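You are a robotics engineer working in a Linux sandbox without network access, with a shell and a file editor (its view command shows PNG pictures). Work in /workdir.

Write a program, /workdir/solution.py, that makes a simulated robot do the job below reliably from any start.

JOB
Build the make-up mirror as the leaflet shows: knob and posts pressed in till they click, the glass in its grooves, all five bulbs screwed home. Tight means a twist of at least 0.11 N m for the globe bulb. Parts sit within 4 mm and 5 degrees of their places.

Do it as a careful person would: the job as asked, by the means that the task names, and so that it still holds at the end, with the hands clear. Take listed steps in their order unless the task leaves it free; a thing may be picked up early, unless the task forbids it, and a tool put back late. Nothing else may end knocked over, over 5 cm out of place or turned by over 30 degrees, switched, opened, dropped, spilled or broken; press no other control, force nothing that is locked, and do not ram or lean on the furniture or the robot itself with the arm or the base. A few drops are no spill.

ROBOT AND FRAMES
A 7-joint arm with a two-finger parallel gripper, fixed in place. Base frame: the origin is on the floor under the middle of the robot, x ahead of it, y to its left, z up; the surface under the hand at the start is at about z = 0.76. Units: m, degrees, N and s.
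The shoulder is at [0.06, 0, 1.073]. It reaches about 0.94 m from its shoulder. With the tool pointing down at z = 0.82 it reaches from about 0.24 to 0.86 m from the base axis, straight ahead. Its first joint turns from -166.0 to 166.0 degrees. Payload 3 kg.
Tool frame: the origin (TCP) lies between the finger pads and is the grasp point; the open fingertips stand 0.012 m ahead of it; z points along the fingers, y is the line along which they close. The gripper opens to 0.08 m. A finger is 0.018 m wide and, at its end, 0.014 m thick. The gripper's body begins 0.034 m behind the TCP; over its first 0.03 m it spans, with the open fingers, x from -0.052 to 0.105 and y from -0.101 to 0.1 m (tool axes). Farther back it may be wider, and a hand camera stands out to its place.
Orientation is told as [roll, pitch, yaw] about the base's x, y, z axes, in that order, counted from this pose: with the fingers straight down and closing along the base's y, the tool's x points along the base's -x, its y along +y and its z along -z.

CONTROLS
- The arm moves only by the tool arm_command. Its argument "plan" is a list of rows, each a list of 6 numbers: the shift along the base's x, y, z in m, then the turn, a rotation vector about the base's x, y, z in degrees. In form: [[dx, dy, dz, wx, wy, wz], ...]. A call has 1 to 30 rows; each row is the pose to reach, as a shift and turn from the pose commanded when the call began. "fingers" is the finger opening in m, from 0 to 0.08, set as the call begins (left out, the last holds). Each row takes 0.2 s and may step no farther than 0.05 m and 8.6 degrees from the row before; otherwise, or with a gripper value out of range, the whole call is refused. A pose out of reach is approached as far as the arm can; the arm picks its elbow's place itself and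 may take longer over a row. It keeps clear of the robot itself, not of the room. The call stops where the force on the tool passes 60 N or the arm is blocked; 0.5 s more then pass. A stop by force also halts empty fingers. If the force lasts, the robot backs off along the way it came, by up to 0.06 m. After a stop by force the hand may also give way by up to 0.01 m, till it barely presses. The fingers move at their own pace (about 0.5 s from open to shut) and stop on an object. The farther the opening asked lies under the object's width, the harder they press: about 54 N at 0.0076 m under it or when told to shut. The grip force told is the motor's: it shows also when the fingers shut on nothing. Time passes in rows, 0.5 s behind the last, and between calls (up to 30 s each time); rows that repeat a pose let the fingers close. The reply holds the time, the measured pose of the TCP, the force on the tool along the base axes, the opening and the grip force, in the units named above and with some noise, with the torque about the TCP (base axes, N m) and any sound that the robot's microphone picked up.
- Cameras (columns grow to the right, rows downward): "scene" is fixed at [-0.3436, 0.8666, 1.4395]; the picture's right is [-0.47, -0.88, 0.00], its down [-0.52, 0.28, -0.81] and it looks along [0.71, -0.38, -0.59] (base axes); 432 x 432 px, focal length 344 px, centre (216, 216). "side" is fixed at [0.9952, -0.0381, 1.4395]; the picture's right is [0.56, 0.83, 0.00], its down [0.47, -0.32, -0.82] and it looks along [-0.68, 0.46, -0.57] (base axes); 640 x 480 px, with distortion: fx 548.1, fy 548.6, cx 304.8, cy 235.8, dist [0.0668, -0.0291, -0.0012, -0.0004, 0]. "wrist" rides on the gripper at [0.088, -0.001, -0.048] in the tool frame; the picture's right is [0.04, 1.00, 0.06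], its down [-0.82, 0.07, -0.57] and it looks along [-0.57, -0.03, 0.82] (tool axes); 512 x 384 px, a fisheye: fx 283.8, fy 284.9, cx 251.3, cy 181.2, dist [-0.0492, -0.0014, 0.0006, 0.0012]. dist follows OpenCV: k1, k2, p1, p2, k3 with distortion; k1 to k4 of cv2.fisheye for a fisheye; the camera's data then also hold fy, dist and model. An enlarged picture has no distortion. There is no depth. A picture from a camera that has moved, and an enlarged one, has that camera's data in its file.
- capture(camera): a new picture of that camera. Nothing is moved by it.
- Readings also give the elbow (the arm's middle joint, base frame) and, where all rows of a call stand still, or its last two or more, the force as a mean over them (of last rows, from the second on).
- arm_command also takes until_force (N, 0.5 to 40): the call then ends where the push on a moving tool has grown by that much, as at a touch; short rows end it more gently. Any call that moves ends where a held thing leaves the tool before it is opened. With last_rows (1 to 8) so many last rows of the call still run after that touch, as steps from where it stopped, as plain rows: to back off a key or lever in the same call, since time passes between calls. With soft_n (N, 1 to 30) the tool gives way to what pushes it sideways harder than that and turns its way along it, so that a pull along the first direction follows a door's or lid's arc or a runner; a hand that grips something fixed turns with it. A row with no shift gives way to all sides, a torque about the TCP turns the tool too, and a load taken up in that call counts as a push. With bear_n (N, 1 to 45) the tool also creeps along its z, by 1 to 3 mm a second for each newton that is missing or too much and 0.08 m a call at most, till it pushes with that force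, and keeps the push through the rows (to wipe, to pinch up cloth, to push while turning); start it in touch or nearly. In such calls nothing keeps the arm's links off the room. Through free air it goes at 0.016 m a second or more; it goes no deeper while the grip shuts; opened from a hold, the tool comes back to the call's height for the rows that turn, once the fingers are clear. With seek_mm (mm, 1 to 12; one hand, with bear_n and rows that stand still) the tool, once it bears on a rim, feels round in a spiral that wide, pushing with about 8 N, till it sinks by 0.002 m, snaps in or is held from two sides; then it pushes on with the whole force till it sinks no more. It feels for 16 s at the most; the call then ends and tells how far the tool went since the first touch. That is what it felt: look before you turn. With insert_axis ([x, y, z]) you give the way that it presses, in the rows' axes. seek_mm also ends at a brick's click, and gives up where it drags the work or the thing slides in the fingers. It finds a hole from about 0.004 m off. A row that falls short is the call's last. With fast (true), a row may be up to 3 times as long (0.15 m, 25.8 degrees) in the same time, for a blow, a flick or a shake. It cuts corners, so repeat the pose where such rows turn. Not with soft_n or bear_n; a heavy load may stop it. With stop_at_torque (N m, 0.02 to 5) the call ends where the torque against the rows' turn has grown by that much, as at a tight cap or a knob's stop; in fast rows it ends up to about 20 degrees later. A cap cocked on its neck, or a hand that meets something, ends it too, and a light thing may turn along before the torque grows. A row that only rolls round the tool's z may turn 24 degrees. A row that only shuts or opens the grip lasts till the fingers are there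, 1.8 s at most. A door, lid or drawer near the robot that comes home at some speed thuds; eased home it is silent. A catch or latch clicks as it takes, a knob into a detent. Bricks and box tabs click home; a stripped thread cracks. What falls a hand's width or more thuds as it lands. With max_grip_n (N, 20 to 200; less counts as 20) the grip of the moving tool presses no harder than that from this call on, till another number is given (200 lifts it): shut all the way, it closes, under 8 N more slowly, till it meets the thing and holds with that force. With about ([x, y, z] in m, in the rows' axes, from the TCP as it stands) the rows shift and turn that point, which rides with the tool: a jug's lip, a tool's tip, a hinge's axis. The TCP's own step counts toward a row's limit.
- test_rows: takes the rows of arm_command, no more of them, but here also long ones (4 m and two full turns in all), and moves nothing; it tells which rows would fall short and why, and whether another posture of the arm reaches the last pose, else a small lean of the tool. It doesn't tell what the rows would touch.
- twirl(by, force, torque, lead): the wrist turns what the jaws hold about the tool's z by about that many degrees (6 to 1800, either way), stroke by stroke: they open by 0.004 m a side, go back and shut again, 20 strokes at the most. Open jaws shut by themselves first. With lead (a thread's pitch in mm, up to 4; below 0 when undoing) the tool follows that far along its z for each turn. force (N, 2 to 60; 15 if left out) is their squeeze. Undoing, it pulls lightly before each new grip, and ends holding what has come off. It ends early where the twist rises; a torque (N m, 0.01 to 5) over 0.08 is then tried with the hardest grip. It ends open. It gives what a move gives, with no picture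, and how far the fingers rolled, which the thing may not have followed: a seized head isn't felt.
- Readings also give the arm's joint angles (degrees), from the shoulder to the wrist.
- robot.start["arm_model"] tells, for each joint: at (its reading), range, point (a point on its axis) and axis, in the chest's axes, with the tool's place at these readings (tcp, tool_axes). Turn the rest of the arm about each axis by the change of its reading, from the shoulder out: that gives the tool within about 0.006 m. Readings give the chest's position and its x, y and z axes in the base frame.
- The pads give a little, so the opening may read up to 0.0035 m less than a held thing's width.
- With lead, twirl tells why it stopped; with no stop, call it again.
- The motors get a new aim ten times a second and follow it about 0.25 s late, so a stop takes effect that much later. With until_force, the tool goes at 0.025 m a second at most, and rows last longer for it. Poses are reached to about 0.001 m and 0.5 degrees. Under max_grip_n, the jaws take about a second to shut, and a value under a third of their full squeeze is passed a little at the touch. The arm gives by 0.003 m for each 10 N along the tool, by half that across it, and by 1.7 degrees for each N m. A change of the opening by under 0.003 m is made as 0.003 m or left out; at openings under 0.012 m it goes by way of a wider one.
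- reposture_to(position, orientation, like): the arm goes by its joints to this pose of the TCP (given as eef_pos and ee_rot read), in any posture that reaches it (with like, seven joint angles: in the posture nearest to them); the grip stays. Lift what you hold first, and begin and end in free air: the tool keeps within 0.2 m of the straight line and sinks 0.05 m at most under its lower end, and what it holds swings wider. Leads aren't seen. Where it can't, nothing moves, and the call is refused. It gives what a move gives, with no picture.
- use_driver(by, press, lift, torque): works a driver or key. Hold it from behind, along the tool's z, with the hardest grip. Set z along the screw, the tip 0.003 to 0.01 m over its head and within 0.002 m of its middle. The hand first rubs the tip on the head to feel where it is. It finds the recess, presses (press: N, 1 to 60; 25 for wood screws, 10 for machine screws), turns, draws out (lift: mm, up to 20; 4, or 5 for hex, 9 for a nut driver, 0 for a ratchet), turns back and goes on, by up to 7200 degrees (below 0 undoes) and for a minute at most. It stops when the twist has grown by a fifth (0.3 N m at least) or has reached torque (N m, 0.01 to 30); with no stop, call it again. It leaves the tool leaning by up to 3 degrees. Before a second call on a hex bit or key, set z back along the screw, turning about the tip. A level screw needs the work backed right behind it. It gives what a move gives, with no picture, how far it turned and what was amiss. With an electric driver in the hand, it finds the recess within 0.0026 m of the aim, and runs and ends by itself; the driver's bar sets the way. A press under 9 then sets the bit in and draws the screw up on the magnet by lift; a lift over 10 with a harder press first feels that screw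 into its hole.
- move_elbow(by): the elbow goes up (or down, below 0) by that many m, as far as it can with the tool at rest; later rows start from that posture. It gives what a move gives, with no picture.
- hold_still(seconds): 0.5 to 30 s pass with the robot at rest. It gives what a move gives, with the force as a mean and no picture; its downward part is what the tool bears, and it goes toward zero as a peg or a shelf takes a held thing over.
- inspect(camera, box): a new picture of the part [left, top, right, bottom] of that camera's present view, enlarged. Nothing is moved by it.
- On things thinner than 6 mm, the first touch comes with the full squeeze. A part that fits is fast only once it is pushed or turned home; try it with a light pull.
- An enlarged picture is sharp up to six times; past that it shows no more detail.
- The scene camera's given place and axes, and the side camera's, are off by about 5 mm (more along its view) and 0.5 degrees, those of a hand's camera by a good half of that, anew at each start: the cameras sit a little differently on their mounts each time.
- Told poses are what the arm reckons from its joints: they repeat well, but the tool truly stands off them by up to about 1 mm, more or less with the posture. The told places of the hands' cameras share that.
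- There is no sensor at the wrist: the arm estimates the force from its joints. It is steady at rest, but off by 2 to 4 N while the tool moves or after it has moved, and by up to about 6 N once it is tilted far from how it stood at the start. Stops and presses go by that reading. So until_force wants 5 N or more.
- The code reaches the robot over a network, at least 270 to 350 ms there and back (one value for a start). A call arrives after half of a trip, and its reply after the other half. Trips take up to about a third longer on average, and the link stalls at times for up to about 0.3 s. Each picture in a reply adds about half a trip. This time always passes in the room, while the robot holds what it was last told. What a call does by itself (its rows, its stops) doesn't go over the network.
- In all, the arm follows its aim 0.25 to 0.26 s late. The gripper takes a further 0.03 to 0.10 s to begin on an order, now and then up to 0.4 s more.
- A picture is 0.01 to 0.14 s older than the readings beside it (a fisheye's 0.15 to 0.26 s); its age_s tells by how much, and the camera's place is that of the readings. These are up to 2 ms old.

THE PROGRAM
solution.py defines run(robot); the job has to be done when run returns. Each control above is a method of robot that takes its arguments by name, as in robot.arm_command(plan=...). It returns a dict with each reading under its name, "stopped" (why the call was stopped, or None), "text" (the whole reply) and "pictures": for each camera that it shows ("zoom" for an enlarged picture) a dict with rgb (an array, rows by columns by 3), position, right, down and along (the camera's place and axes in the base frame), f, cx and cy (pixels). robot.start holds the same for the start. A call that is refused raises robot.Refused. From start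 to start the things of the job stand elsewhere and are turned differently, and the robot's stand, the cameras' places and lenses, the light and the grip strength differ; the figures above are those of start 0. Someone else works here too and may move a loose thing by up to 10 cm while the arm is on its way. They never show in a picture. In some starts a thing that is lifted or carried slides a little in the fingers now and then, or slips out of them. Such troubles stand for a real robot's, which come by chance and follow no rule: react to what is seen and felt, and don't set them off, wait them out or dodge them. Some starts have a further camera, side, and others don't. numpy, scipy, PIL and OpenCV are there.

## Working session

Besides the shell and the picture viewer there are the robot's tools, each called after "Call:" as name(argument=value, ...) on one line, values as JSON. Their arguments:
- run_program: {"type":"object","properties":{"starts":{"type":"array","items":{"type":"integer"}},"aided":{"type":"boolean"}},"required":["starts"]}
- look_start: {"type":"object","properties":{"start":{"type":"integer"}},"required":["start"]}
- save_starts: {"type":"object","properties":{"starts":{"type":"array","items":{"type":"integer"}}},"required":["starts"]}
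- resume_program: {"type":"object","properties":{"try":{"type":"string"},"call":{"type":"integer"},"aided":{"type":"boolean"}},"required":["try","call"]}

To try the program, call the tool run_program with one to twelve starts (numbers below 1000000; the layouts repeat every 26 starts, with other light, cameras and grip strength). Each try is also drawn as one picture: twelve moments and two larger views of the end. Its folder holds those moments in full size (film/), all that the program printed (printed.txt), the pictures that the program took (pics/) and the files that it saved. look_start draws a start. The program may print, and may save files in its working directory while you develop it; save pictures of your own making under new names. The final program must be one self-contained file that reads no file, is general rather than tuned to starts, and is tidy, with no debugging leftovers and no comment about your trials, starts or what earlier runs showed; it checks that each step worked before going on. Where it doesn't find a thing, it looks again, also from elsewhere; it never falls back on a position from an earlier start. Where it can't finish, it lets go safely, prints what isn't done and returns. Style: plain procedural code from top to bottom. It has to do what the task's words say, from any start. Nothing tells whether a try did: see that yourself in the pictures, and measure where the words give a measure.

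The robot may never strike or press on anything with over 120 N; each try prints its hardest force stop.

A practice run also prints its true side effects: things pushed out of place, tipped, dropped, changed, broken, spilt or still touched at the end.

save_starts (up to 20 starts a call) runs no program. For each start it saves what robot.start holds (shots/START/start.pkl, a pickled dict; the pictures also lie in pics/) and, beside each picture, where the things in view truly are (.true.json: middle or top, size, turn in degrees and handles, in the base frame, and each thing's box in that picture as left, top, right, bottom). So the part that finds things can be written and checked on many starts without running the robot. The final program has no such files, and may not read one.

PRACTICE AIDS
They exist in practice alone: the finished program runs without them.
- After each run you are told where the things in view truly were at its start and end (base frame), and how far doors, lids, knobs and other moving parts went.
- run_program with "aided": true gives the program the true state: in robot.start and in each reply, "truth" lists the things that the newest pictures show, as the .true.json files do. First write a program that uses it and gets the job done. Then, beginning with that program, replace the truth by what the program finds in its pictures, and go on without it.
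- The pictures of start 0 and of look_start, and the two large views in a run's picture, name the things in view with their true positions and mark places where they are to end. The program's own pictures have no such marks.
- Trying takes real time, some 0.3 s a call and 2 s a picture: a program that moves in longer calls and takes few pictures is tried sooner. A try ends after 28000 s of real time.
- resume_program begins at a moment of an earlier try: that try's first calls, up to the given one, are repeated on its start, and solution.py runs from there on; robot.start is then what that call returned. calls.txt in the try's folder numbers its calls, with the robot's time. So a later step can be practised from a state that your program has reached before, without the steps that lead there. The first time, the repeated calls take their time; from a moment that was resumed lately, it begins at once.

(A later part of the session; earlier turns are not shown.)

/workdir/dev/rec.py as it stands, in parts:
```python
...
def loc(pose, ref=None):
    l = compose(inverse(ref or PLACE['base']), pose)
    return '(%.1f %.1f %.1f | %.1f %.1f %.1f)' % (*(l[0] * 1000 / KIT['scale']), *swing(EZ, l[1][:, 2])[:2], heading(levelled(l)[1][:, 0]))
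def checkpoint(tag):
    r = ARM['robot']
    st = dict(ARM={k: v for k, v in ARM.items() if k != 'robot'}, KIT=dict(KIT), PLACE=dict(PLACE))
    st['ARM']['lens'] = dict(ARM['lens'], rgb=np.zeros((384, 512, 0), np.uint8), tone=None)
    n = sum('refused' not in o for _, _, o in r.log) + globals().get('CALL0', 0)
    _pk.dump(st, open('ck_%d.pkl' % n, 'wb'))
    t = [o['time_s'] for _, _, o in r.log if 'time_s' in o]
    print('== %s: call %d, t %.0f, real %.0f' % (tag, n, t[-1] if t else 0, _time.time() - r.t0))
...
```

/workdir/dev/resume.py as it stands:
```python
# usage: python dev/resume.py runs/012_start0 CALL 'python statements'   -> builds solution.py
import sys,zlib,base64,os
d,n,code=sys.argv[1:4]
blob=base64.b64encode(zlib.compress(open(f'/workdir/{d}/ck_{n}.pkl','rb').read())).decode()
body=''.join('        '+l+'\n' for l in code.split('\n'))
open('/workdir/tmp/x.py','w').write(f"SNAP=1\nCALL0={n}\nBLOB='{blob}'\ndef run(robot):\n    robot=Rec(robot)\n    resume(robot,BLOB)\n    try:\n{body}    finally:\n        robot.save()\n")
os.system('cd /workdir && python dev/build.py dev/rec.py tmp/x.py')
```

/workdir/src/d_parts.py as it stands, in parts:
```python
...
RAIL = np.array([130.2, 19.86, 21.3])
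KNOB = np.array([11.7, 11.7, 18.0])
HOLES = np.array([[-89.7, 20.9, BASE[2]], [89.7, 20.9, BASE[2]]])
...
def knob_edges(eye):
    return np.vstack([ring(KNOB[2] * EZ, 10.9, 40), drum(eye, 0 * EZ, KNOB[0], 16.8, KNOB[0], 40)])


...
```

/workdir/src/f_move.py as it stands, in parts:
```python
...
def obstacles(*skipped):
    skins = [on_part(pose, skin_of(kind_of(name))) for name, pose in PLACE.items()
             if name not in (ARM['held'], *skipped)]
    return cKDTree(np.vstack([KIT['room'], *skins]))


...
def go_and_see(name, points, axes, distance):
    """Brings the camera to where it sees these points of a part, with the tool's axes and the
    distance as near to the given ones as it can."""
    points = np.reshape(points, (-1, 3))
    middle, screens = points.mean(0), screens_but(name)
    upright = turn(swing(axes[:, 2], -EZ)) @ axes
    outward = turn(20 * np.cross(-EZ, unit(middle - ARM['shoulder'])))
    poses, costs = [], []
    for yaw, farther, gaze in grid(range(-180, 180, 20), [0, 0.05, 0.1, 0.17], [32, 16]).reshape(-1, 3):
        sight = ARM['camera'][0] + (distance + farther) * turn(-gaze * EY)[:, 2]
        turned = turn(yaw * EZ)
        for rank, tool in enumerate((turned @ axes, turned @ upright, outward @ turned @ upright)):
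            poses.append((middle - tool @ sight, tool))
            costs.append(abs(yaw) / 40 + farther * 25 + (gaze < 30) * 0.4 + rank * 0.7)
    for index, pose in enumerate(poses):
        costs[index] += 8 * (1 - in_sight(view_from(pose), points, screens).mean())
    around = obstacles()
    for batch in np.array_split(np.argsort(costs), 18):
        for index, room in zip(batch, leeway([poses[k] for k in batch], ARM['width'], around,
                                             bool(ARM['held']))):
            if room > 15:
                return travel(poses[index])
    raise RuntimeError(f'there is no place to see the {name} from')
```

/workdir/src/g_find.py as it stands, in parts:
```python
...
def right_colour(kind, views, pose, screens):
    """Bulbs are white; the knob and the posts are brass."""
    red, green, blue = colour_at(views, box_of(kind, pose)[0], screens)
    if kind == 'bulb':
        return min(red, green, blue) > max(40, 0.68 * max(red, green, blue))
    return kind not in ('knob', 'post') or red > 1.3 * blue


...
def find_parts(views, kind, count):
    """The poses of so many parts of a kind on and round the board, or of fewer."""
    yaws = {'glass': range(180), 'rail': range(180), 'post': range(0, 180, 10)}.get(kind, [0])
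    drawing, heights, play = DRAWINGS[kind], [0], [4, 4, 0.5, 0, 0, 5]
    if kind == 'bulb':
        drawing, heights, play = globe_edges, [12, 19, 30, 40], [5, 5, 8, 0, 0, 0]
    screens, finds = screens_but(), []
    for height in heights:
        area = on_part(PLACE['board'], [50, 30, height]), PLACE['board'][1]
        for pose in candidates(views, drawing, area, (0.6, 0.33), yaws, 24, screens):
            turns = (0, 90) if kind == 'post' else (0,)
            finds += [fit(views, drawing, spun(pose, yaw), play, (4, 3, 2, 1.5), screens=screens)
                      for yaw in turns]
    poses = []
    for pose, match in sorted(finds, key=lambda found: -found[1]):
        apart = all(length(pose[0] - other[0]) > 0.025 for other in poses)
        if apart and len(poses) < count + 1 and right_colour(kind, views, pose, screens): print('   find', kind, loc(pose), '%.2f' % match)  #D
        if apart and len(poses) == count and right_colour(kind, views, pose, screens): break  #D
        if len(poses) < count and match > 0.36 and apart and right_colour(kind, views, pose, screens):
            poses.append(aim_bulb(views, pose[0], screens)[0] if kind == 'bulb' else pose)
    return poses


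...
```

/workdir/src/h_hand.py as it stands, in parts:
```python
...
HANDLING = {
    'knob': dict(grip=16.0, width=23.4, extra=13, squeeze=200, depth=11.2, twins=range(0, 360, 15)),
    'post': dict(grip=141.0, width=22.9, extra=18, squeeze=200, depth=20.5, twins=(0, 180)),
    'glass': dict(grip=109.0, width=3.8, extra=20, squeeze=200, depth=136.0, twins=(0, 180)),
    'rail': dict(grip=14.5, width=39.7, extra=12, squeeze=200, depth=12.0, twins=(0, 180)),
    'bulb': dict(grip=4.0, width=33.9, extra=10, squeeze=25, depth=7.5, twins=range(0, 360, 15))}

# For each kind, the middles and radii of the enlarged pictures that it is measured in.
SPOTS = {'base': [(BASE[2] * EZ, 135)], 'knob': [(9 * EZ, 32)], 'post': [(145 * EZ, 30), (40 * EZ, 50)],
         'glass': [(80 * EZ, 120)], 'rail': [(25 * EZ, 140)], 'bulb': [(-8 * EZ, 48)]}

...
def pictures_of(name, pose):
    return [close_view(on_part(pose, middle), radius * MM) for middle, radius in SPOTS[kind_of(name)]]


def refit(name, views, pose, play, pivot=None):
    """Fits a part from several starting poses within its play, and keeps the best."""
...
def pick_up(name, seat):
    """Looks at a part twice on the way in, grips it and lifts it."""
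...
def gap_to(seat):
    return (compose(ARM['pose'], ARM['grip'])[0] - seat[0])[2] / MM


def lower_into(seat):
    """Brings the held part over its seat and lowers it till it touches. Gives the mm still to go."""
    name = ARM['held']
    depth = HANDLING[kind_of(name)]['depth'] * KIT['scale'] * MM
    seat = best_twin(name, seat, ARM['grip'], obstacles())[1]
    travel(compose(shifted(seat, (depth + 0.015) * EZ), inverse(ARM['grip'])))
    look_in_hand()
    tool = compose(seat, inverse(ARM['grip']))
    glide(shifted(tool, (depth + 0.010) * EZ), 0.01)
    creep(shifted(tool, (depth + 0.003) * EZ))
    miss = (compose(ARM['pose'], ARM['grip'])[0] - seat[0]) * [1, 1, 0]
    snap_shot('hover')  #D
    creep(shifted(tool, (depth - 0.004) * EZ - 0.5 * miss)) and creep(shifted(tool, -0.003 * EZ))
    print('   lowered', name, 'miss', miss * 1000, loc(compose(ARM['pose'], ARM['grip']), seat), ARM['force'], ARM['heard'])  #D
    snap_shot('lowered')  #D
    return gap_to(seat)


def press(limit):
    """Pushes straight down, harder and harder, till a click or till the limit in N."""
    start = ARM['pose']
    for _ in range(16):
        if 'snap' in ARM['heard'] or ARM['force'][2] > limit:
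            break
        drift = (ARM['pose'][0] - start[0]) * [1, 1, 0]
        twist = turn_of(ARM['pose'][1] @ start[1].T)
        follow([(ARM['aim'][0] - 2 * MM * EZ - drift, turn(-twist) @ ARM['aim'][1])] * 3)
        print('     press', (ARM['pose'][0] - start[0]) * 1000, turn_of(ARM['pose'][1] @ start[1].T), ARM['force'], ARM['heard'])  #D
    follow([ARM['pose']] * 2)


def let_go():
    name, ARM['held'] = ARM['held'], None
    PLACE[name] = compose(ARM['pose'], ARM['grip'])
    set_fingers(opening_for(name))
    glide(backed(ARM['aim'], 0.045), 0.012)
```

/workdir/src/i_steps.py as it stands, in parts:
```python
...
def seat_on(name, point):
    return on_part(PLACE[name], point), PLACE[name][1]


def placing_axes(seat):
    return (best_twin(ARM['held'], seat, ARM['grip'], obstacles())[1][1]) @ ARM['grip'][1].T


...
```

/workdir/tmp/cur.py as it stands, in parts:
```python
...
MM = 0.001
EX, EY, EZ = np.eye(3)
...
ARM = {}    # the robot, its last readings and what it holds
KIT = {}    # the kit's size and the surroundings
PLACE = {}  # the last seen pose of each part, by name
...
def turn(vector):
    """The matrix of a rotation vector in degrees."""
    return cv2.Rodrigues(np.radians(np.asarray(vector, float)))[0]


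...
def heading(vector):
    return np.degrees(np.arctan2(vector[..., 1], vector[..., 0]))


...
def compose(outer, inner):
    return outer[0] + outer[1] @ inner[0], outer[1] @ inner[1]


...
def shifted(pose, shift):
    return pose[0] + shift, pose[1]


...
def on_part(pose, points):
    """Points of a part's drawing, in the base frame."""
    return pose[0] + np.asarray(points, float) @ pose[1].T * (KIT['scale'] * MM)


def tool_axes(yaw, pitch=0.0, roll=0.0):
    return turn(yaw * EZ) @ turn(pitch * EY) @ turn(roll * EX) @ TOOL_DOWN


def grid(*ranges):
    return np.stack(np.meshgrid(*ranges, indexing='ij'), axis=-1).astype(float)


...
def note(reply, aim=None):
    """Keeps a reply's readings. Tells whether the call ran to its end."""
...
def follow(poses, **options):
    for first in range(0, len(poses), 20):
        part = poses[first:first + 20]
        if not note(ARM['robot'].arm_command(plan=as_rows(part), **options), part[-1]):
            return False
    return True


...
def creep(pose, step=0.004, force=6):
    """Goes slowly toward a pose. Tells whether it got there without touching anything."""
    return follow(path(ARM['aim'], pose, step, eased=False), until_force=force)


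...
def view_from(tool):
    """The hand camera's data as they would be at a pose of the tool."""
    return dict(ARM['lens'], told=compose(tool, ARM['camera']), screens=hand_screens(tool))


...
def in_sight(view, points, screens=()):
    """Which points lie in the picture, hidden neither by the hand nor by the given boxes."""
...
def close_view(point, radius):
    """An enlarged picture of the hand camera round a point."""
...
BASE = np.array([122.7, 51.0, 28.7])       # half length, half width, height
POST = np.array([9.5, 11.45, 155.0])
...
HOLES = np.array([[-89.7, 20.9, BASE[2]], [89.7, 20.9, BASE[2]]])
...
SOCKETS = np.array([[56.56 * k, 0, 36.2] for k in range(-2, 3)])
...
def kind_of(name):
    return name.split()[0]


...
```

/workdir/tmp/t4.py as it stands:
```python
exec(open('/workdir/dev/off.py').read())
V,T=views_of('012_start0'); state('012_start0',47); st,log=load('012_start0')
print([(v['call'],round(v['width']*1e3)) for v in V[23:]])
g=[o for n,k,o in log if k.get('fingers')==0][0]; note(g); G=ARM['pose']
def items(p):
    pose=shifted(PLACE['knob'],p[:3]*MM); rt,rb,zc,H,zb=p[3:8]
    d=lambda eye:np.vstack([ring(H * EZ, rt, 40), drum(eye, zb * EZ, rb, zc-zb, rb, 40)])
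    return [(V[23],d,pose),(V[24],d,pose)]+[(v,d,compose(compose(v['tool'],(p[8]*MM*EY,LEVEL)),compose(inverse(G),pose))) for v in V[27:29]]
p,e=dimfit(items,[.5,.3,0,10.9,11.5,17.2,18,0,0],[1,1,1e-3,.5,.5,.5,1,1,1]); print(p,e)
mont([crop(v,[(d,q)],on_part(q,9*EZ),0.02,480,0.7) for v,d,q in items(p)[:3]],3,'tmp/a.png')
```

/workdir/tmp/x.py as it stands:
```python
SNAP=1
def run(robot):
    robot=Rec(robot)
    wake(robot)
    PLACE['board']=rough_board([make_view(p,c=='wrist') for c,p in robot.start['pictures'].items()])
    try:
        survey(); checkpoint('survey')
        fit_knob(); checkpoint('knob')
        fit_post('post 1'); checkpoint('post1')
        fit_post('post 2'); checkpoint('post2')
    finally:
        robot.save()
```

View /workdir/tmp/a.png

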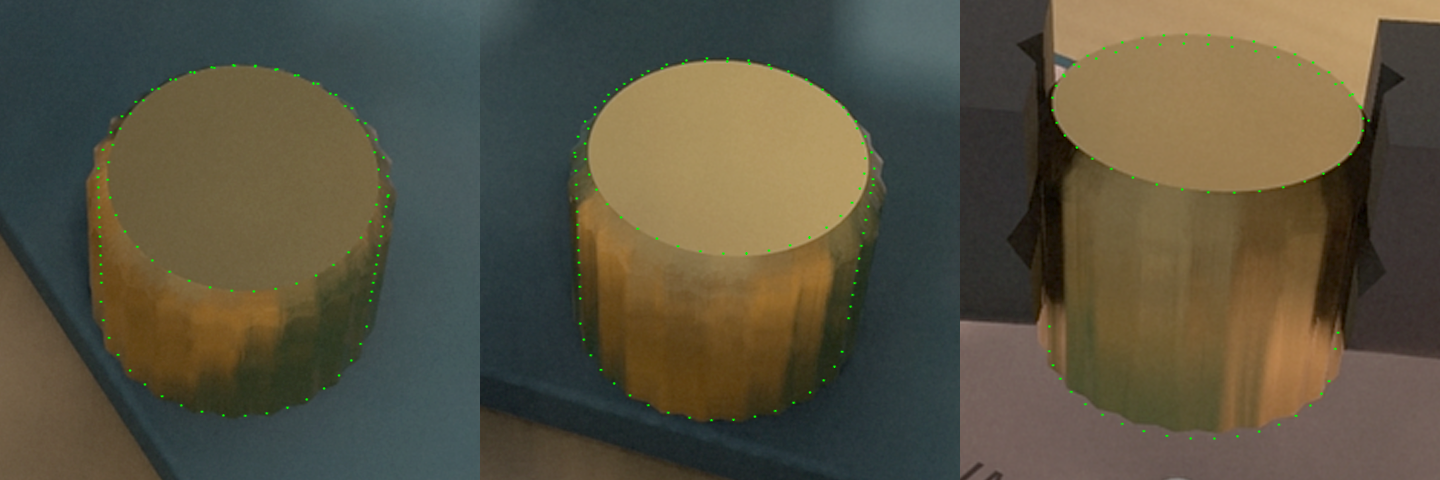

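```bash
cd /workdir && sed -i 's/\[.5,.3,0,10.9,11.5,17.2,18,0,0\],\[1,1,1e-3,.5,.5,.5,1,1,1\]/[0,0,0,10.9,12.4,15.7,18,0,0],[1,1,1e-3,.5,.5,.5,1,1e-3,1]/' tmp/t4.py && python tmp/t4.py
```

```text
[(51, 80), (54, 37), (60, 24), (61, 24), (63, 24), (66, 24), (68, 24)]
[ 0.77 -0.04  0.   10.9  12.27 16.36 18.51  0.    0.19] 0.08837249836378094
```

```bash
cd /workdir && python - <<'EOF'
p='/workdir/src/d_parts.py'; s=open(p).read()
s=s.replace("[11.7, 11.7, 18.0]","[12.3, 12.3, 18.4]").replace("KNOB[0], 16.8, KNOB[0]","KNOB[0], 16.2, KNOB[0]")
open(p,'w').write(s)
p='/workdir/src/g_find.py'; s=open(p).read()
i=s.index("        if apart and len(poses) < count + 1"); j=s.index("        if len(poses) < count and match")
s=s[:i]+"""        if apart and len(poses) <= count and right_colour(kind, views, pose, screens): print('%s%.2f' % (kind[0] if len(poses) < count else '/', match), end=' ')  #D
        if apart and len(poses) == count and right_colour(kind, views, pose, screens): break  #D
"""+s[j:]
open(p,'w').write(s)
p='/workdir/src/h_hand.py'; s=open(p).read()
s=s.replace("""    creep(shifted(tool, (depth - 0.004) * EZ - 0.5 * miss)) and creep(shifted(tool, -0.003 * EZ))
""","""    if not creep(shifted(tool, (depth - 0.005) * EZ - 0.5 * miss), 0.002):
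        print('   on the rim at %.1f' % gap_to(seat))  #D
        note(ARM['robot'].arm_command(plan=[[0] * 6] * 3, bear_n=10, seek_mm=3, insert_axis=[0, 0, -1]))
        print('   sought', loc(compose(ARM['pose'], ARM['grip']), seat), ARM['robot'].log[-1][2]['text'][-260:].replace('\\n', ' '))  #D
    creep(shifted(ARM['aim'], -(gap_to(seat) + 3) * MM * EZ))
""")
s=s.replace("width=23.4, extra=13","width=24.6, extra=12")
open(p,'w').write(s)
EOF
python dev/resume.py runs/012_start0 47 "fit_knob(); checkpoint('knob')
fit_post('post 1'); checkpoint('post1')
fit_post('post 2'); checkpoint('post2')"
```

```text
(no output)
```

Call:
resume_program(try="012_start0", call=47, aided=true)

```text
start 0: the program ran to its end; ended at 276 s after 107 calls; force stops 0; side effects: none; picture: runs/013_start0/film.png
truly, at the start (base frame, m): mirror base middle [0.34, 0.526, 0.786], turned -47.0 degrees; mirror glass middle [0.101, 0.667, 0.826], turned 51.0 degrees; bulb rail middle [0.412, 0.242, 0.784], turned -47.0 degrees; dimmer knob middle [0.164, 0.441, 0.775], turned 81.0 degrees; grooved post middle [0.243, 0.675, 0.843], turned -41.0 degrees; grooved post middle [0.483, 0.421, 0.843], turned 133.0 degrees; globe bulb middle [0.532, 0.252, 0.796], turned 168.0 degrees; globe bulb middle [0.559, 0.185, 0.776], turned 77.0 degrees; globe bulb middle [0.237, 0.359, 0.779], turned -91.0 degrees; globe bulb middle [0.556, 0.329, 0.779], turned 99.0 degrees; globe bulb middle [0.557, 0.414, 0.779], turned 153.0 degrees; face wash tube cap middle [0.692, 0.23, 0.792], turned 132.0 degrees; teal work board middle [0.305, 0.493, 0.774], turned -47.0 degrees; face wash tube middle [0.753, 0.284, 0.776], turned 132.0 degrees
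truly, at the end (base frame, m): mirror base middle [0.339, 0.526, 0.786], turned -47.0 degrees; mirror glass middle [0.101, 0.667, 0.826], turned 51.0 degrees; bulb rail middle [0.412, 0.242, 0.784], turned -47.0 degrees; dimmer knob middle [0.317, 0.505, 0.803], turned 96.0 degrees; grooved post middle [0.292, 0.606, 0.851], turned -47.0 degrees; grooved post middle [0.416, 0.475, 0.851], turned 134.0 degrees; globe bulb middle [0.532, 0.252, 0.796], turned 168.0 degrees; globe bulb middle [0.559, 0.185, 0.776], turned 77.0 degrees; globe bulb middle [0.237, 0.359, 0.779], turned -91.0 degrees; globe bulb middle [0.556, 0.329, 0.78], turned 99.0 degrees; globe bulb middle [0.557, 0.414, 0.78], turned 153.0 degrees; teal work board middle [0.305, 0.493, 0.774], turned -47.0 degrees; make-up mirror leaflet middle [0.515, 0.798, 1.053], turned -58.0 degrees; upper vanity chest drawer middle [0.519, 0.8, 0.865], slid to 0.0 (shut 0.0, open 0.15); lower vanity chest drawer middle [0.519, 0.8, 0.794], slid to 0.0 (shut 0.0, open 0.15); vanity chest middle [0.544, 0.816, 0.945], turned 32.0 degrees
truly, parts that move: upper vanity chest drawer slides from 0 (shut) to 150 (open) mm: 0 at the start, 0 to 0 on the way, 0 at the end; lower vanity chest drawer slides from 0 (shut) to 150 (open) mm: 0 at the start, 0 to 0 on the way, 0 at the end
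3
   grasp post 1 1.2 (174.7 33.2 141.2 | -0.1 0.1 90.4)
   locate post 1 (174.8 32.6 0.8 | -0.0 0.2 0.7) change (0.2 -0.4 0.6 | 0.1 0.2 0.3) 0.72
   gripped 19.1 off [ 0.15 -0.33 -0.13] [-0.2 -1.5  1.9]
   mirror base (0.2 -0.0 0.5 | 0.0 0.0 -0.0) 0.82
   in hand post 1 (-0.1 0.9 -0.3 | -0.1 0.1 -0.0) 0.92
   lowered post 1 miss [-0.57  0.26  0.  ] (-0.0 -0.5 0.5 | -0.1 0.2 0.1) [0.5 0.  0.6] 
     press [ 0.1  0.2 -0.1] [0. 0. 0.] [ 0.3 -0.5  3.9] 
     press [ 0.7  0.8 -0.1] [-0.07  0.07  0.  ] [-0.2 -1.5  8.1] 
     press [0.2 0.2 0.1] [ 0.28 -0.15  0.  ] [ 0.3 -0.1 11.3] 
     press [0.2 0.3 0. ] [ 0.21 -0.22 -0.  ] [ 0.5  0.2 14.9] 
     press [0.2 0.6 0. ] [ 0.07 -0.21 -0.  ] [ 0.4 -1.5 18.9] 
     press [ 0.5  0.9 -0.1] [-0.08 -0.21 -0.  ] [ 0.2 -0.1 22. ] 
     press [ 0.6  0.1 -0.2] [ 0.28 -0.15  0.  ] [ 1.  -1.1 26.4] 
     press [0.3 0.4 0. ] [-0.08 -0.21 -0.  ] [ 1.7 -0.2 29.6] 
     press [-0.1  0.2 -0.3] [ 0.07 -0.21 -0.  ] [ 1.8 -0.8 33.7] 
     press [ 0.1  0.5 -1.3] [-0.07 -0.07 -0.  ] [ 0.1 -2.8 37.1] snap
   seated (89.9 21.1 7.3 | 0.0 0.1 0.3) 0.7717125830304246
== post1: call 115, t 215, real 123
   grasp post 2 1.2 (-175.7 31.6 140.1 | -0.0 0.0 96.2)
   locate post 2 (-176.1 32.2 -0.6 | -0.1 0.2 5.6) change (-0.3 0.7 0.3 | -0.1 0.2 -0.6) 0.94
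   grasp post 2 1.2 (-175.5 32.5 140.4 | -0.1 0.2 95.6)
   locate post 2 (-176.0 32.2 -0.2 | -0.1 0.3 5.6) change (0.0 -0.0 0.4 | 0.1 0.1 0.1) 0.73
   gripped 19.1 off [ 0.47 -0.18  0.23] [ 2.2 -0.8  1.6]
   mirror base (-0.3 -0.4 -0.2 | 0.0 0.0 0.0) 0.86
   in hand post 2 (0.6 0.6 -0.0 | 0.3 -0.1 0.1) 0.93
   lowered post 2 miss [ 0.63 -0.34  0.  ] (-1.3 -0.1 0.4 | 0.0 0.3 0.3) [ 0.5 -0.6 -0.3] 
     press [0.1 0.2 0. ] [-0.07  0.07  0.  ] [ 0.2 -1.1  2.8] 
     press [ 0.4  0.6 -0.1] [-0.14  0.    0.  ] [ 0.1 -1.7  6.3] 
     press [ 0.2  0.3 -0.1] [-0.   -0.14  0.  ] [ 0.5 -1.3  9.8] 
     press [-0.3  0.2 -0.1] [ 0.21 -0.22  0.  ] [ 1.2 -1.  13.2] 
     press [ 0.5  0.5 -0.2] [ 0.14 -0.   -0.  ] [ 0.2 -1.3 16.8] 
     press [ 0.2  0.6 -0.2] [ 0.14 -0.14  0.  ] [ 0.6 -1.6 20.5] 
     press [ 0.3  0.3 -0.3] [ 0.28 -0.15 -0.  ] [ 1.7 -1.  23.6] 
     press [-0.3  0.4 -0.2] [ 0.13 -0.29  0.  ] [ 1.7  0.4 26.8] 
     press [ 0.5  0.2 -0.2] [ 0.21  0.07 -0.  ] [ 1.2  0.  30.5] 
     press [ 0.2  0.8 -0.3] [-0.14  0.   -0.1 ] [ 2.1  0.  33.5] 
     press [ 0.   0.2 -1.1] [0. 0. 0.] [ 1.1 -0.2 35.3] snap
   seated (-90.7 21.1 8.0 | 0.1 0.1 0.3) 0.7858950866165567
== post2: call 154, t 275, real 192
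```

```bash
cd /workdir && head -22 runs/013_start0/printed.txt | cut -c1-200; head -2 runs/013_start0/calls.txt; tail -1 runs/013_start0/calls.txt; python - <<'EOF'
p='/workdir/src/h_hand.py'; s=open(p).read()
s=s.replace("""# For each kind, the middles and radii of the enlarged pictures that it is measured in.""","""# For each kind, the middles (x toward the camera) and radii of the pictures that it is measured in.""")
s=s.replace("""'glass': [(80 * EZ, 120)], 'rail': [(25 * EZ, 140)], 'bulb': [(-8 * EZ, 48)]}""","""'glass': [(80 * EZ, 120), ([80, 0, 105], 28), ([85, 0, 10], 28)],
         'rail': [(25 * EZ, 140), ([60, 0, 25], 40)], 'bulb': [(-8 * EZ, 48)]}""")
s=s.replace("""    return [close_view(on_part(pose, middle), radius * MM) for middle, radius in SPOTS[kind_of(name)]]
""","""    side = [np.sign((compose(ARM['pose'], ARM['camera'])[0] - pose[0]) @ pose[1][:, 0]), 1, 1]
    return [close_view(on_part(pose, np.multiply(middle, side)), radius * MM)
            for middle, radius in SPOTS[kind_of(name)]]
""")
s=s.replace("ARM['aim'][0] - 2 * MM * EZ - drift","ARM['aim'][0] - 3 * MM * EZ - drift")
i=s.index("        print('     press'"); j=s.index("    follow([ARM['pose']] * 2)")
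s=s[:i]+"    print('   pressed', (ARM['pose'][0] - start[0]) * 1000, ARM['force'], ARM['heard'])  #D\n"+s[j:]
open(p,'w').write(s)
p='/workdir/src/f_move.py'; s=open(p).read()
i=s.index("    for yaw, farther, gaze in"); j=s.index("    around = obstacles()\n    for batch")
s=s[:i]+'''    for number, gaze in enumerate(([0, -32, 0], [0, -16, 0], [15, -30, 0], [-15, -30, 0])):
        for yaw, farther in grid(range(-180, 180, 20), [0, 0.05, 0.1, 0.17]).reshape(-1, 2):
            sight, turned = ARM['camera'][0] + (distance + farther) * turn(gaze)[:, 2], turn(yaw * EZ)
            for rank, tool in enumerate((turned @ axes, turned @ upright, outward @ turned @ upright)):
                poses.append((middle - tool @ sight, tool))
                hidden = 1 - in_sight(view_from(poses[-1]), points, screens).mean()
                costs.append(abs(yaw) / 40 + farther * 25 + (number > 0) * 0.4 + rank * 0.7 + 8 * hidden)
'''+s[j:]
open(p,'w').write(s)
EOF
cat >> src/i_steps.py <<'EOF'


def seat_on_posts(height):
    """Measures the tops of both posts. Gives the pose between them, so high over the board."""
    names, middle = ('post 1', 'post 2'), np.r_[HOLES.mean(0)[:2], height]
    tops = [on_part(PLACE[name], (POST[2] + 1) * EZ) for name in names]
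    around = [top + 14 * MM * way for top in tops for way in (EX, EY, -EX, -EY)]
    go_and_see('posts', around, placing_axes(seat_on('base', middle)), 0.24)
    for name in names:
        pose, match = refit(name, pictures_of(name, PLACE[name]), PLACE[name], [2, 2, 0.2, 0.3, 0.3, 1])
        print('   ', name, loc(pose), '%.2f' % match)  #D
        if match < 0.4:
            raise RuntimeError('the mirror is not where it was')
        PLACE[name] = pose
    first, second = (on_part(PLACE[name], POST[2] * EZ) for name in names)
    return np.r_[(first + second)[:2] / 2, seat_on('base', middle)[0][2]], turn(heading(second - first) * EZ)


def check(name):
    views = pictures_of(name, PLACE[name])
    PLACE[name], match = refit(name, views, PLACE[name], [2, 2, 2, 0.7, 0.7, 2])
    print('   seated', loc(PLACE[name]), match)


def fit_glass():
    pick_up('glass', seat_on('base', HOLES.mean(0)))
    checkpoint('glass held')
    gap = lower_into(seat_on_posts(BASE[2]))
    let_go()
    KIT['fitted'].add('glass')
    go_and_see('glass', on_part(PLACE['glass'], [[-70,0,120],[70,0,120],[0,0,0]]), tool_axes(heading(PLACE['base'][1][:, 1])), 0.27)
    check('glass')


def fit_rail():
    height = BASE[2] + POST[2] - HANDLING['post']['depth'] - HANDLING['rail']['depth']
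    pick_up('rail', seat_on('base', np.r_[HOLES.mean(0)[:2], height]))
    checkpoint('rail held')
    ARM['heard'] = ''
    gap = lower_into(seat_on_posts(height))
    press(30)
    let_go()
    KIT['fitted'].add('rail')
    go_and_see('rail', on_part(PLACE['rail'], SOCKETS), tool_axes(heading(PLACE['base'][1][:, 1])), 0.25)
    check('rail')
EOF
python dev/resume.py runs/013_start0 154 "fit_glass(); checkpoint('glass')
fit_rail(); checkpoint('rail')"
```

```text
resumed; pose off [ 0.1 -0.2  0. ]
   grasp knob 5.0 (-59.1 -186.2 15.9 | -0.0 0.0 104.9)
   locate knob (-58.7 -185.9 -0.1 | -0.0 0.0 -0.1) change (0.4 0.3 0.0 | 0.0 -0.0 -0.0) 0.79
   grasp knob 5.0 (-58.7 -185.9 15.9 | -0.0 0.0 104.9)
   locate knob (-58.5 -186.0 0.1 | -0.0 0.0 -0.1) change (0.2 -0.1 0.3 | 0.0 -0.0 -0.0) 0.78
   gripped 23.5 off [-0.05 -0.46  0.75] [ 1.1 -1.3  1.2]
   mirror base (-0.1 0.3 -0.3 | -0.0 0.0 -0.1) 0.84
   in hand knob (0.1 0.7 -0.5 | 0.1 0.0 -0.0) 0.76
   lowered knob miss [ 0.21 -0.37  0.  ] (0.2 0.3 0.7 | -0.0 0.0 -0.2) [ 1.  -0.2  0.3] 
     press [ 0.2  0.4 -0.1] [0. 0. 0.] [ 0.8 -1.   4.9] 
     press [ 0.2  0.4 -0.2] [ 0.19 -0.06  0.1 ] [ 1.2 -1.   8.6] 
     press [ 0.3  0.4 -0.3] [ 0.16 -0.15  0.1 ] [ 0.2 -2.6 13.1] 
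     press [ 0.2  0.1 -1.2] [0. 0. 0.] [ 1.2 -1.5 15.5] snap
   seated (0.2 -30.1 28.6 | -0.0 0.0 16.6) 0.8019011795114102
== knob: call 77, t 159, real 50
   grasp post 1 1.2 (175.3 32.3 140.8 | -0.0 0.0 90.5)
   locate post 1 (174.5 32.9 0.2 | -0.1 0.1 0.4) change (-0.7 0.7 0.4 | -0.1 0.1 -0.1) 0.83
   grasp post 1 1.2 (174.7 33.2 141.2 | -0.1 0.1 90.4)
   locate post 1 (174.8 32.6 0.8 | -0.0 0.2 0.7) change (0.2 -0.4 0.6 | 0.1 0.2 0.3) 0.72
   gripped 19.1 off [ 0.15 -0.33 -0.13] [-0.2 -1.5  1.9]
   mirror base (0.2 -0.0 0.5 | 0.0 0.0 -0.0) 0.82
   in hand post 1 (-0.1 0.9 -0.3 | -0.1 0.1 -0.0) 0.92
1 3.0 s arm_command
2 3.4 s capture
154 275.7 s inspect
```

Call:
resume_program(try="013_start0", call=154, aided=true)

```text
start 0: the program crashed; ended at 376 s after 52 calls; force stops 0; side effects: mir rail is still touched; picture: runs/014_start0/film.png
truly, at the start (base frame, m): mirror base middle [0.34, 0.526, 0.786], turned -47.0 degrees; mirror glass middle [0.101, 0.667, 0.826], turned 51.0 degrees; bulb rail middle [0.412, 0.242, 0.784], turned -47.0 degrees; dimmer knob middle [0.164, 0.441, 0.775], turned 81.0 degrees; grooved post middle [0.243, 0.675, 0.843], turned -41.0 degrees; grooved post middle [0.483, 0.421, 0.843], turned 133.0 degrees; globe bulb middle [0.532, 0.252, 0.796], turned 168.0 degrees; globe bulb middle [0.559, 0.185, 0.776], turned 77.0 degrees; globe bulb middle [0.237, 0.359, 0.779], turned -91.0 degrees; globe bulb middle [0.556, 0.329, 0.779], turned 99.0 degrees; globe bulb middle [0.557, 0.414, 0.779], turned 153.0 degrees; face wash tube cap middle [0.692, 0.23, 0.792], turned 132.0 degrees; teal work board middle [0.305, 0.493, 0.774], turned -47.0 degrees; face wash tube middle [0.753, 0.284, 0.776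], turned 132.0 degrees
truly, at the end (base frame, m): mirror base middle [0.34, 0.526, 0.786], turned -47.0 degrees; mirror glass middle [0.355, 0.54, 0.854], turned -46.0 degrees; bulb rail middle [0.413, 0.514, 1.086], turned 93.0 degrees; dimmer knob middle [0.318, 0.505, 0.803], turned 96.0 degrees; grooved post middle [0.293, 0.605, 0.851], turned -47.0 degrees; grooved post middle [0.416, 0.475, 0.851], turned 134.0 degrees; globe bulb middle [0.532, 0.252, 0.796], turned 168.0 degrees; globe bulb middle [0.559, 0.185, 0.776], turned 77.0 degrees; globe bulb middle [0.237, 0.359, 0.779], turned -91.0 degrees; globe bulb middle [0.556, 0.329, 0.78], turned 99.0 degrees; globe bulb middle [0.557, 0.414, 0.78], turned 153.0 degrees; make-up mirror leaflet middle [0.515, 0.798, 1.053], turned -58.0 degrees; teal work board middle [0.305, 0.493, 0.774], turned -47.0 degrees; upper vanity chest drawer middle [0.519, 0.8, 0.865], slid to 0.0 (shut 0.0, open 0.15); swing mirror middle [0.615, 0.86, 1.1], turned to 0.0 degrees (shut -15.0, open 18.0); vanity chest middle [0.544, 0.816, 0.945], turned 32.0 degrees
truly, parts that move: upper vanity chest drawer slides from 0 (shut) to 150 (open) mm: 0 at the start, 0 to 0 on the way, 0 at the end; lower vanity chest drawer slides from 0 (shut) to 150 (open) mm: 0 at the start, 0 to 0 on the way, 0 at the end; swing mirror turns from -15 (shut) to 18 (open) degrees: 0 at the start, 0 to 0 on the way, 0 at the end
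resumed; pose off [0.1 0.1 0.1]
   grasp glass 1.8 (-268.2 -64.3 109.2 | -0.0 0.0 -82.4)
   locate glass (-266.6 -78.1 0.1 | -0.0 0.0 97.8) change (0.1 0.2 -0.2 | -0.0 0.0 0.2) 0.88
   grasp glass 1.8 (-268.5 -64.3 109.1 | -0.0 0.0 -82.2)
   locate glass (-266.6 -78.2 0.0 | -0.0 0.0 97.8) change (-0.0 -0.0 -0.1 | -0.0 0.0 -0.0) 0.91
   gripped 3.9 off [-0.15 -0.27  0.37] [ 0.7 -0.8 -0.2]
== glass held: call 168, t 306, real 22
    post 1 (88.8 21.0 7.3 | -0.1 0.1 0.7) 0.88
    post 2 (-91.2 20.3 8.0 | -0.1 0.2 0.2) 0.78
   in hand glass (-1.8 -0.1 -5.3 | -0.0 -0.0 -0.2) 0.90
   lowered glass miss [-0.1 -0.2  0. ] (-0.2 0.2 -3.0 | 0.1 -0.0 0.2) [ 0.7 -0.6  0. ] snap
   seated (-1.0 20.7 29.5 | 0.2 0.1 0.3) 0.8650045527034378
== glass: call 191, t 342, real 76
   grasp rail 3.0 (256.8 -142.8 14.7 | -0.0 0.0 0.0)
   locate rail (256.8 -142.6 0.3 | -0.0 0.0 0.1) change (-0.1 0.2 0.1 | -0.0 0.0 0.1) 0.93
   grasp rail 2.9 (256.8 -142.6 14.8 | -0.0 0.0 0.1)
   locate rail (256.9 -142.2 -0.2 | -0.0 0.0 0.1) change (0.2 0.4 -0.5 | 0.0 0.0 0.1) 0.90
   gripped 39.8 off [0.15 0.13 0.12] [-0.4  1.1  2. ]
== rail held: call 202, t 366, real 92
    post 1 (88.8 21.0 7.3 | -0.1 0.1 0.7) 0.00
Traceback (most recent call last):
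  File "solution.py", line 1301, in run
    fit_rail(); checkpoint('rail')
    ~~~~~~~~^^
  File "solution.py", line 1231, in fit_rail
    gap = lower_into(seat_on_posts(height))
                     ~~~~~~~~~~~~~^^^^^^^^
  File "solution.py", line 1204, in seat_on_posts
    raise RuntimeError('the mirror is not where it was')
RuntimeError: the mirror is not where it was
```

```bash
cd /workdir && wc -l src/*.py dev/*.py && ls runs
```

```text
   93 src/a_head.py
  107 src/b_arm.py
  111 src/c_cam.py
  165 src/d_parts.py
   77 src/e_fit.py
   92 src/f_move.py
  259 src/g_find.py
  237 src/h_hand.py
   79 src/i_steps.py
    9 dev/build.py
   83 dev/eng.py
   48 dev/lib0.py
   23 dev/lst.py
   19 dev/m1.py
   35 dev/m2.py
   15 dev/mont.py
   73 dev/off.py
   52 dev/rec.py
    7 dev/resume.py
   10 dev/tail.py
 1594 total
002_start0
003_start0
004_start0
005_start0
006_start0
007_start0
008_start0
009_start0
010_start5
011_start0
011_start1
011_start10
011_start11
011_start13
011_start17
011_start18
011_start2
011_start3
011_start4
011_start7
012_start0
013_start0
014_start0
```

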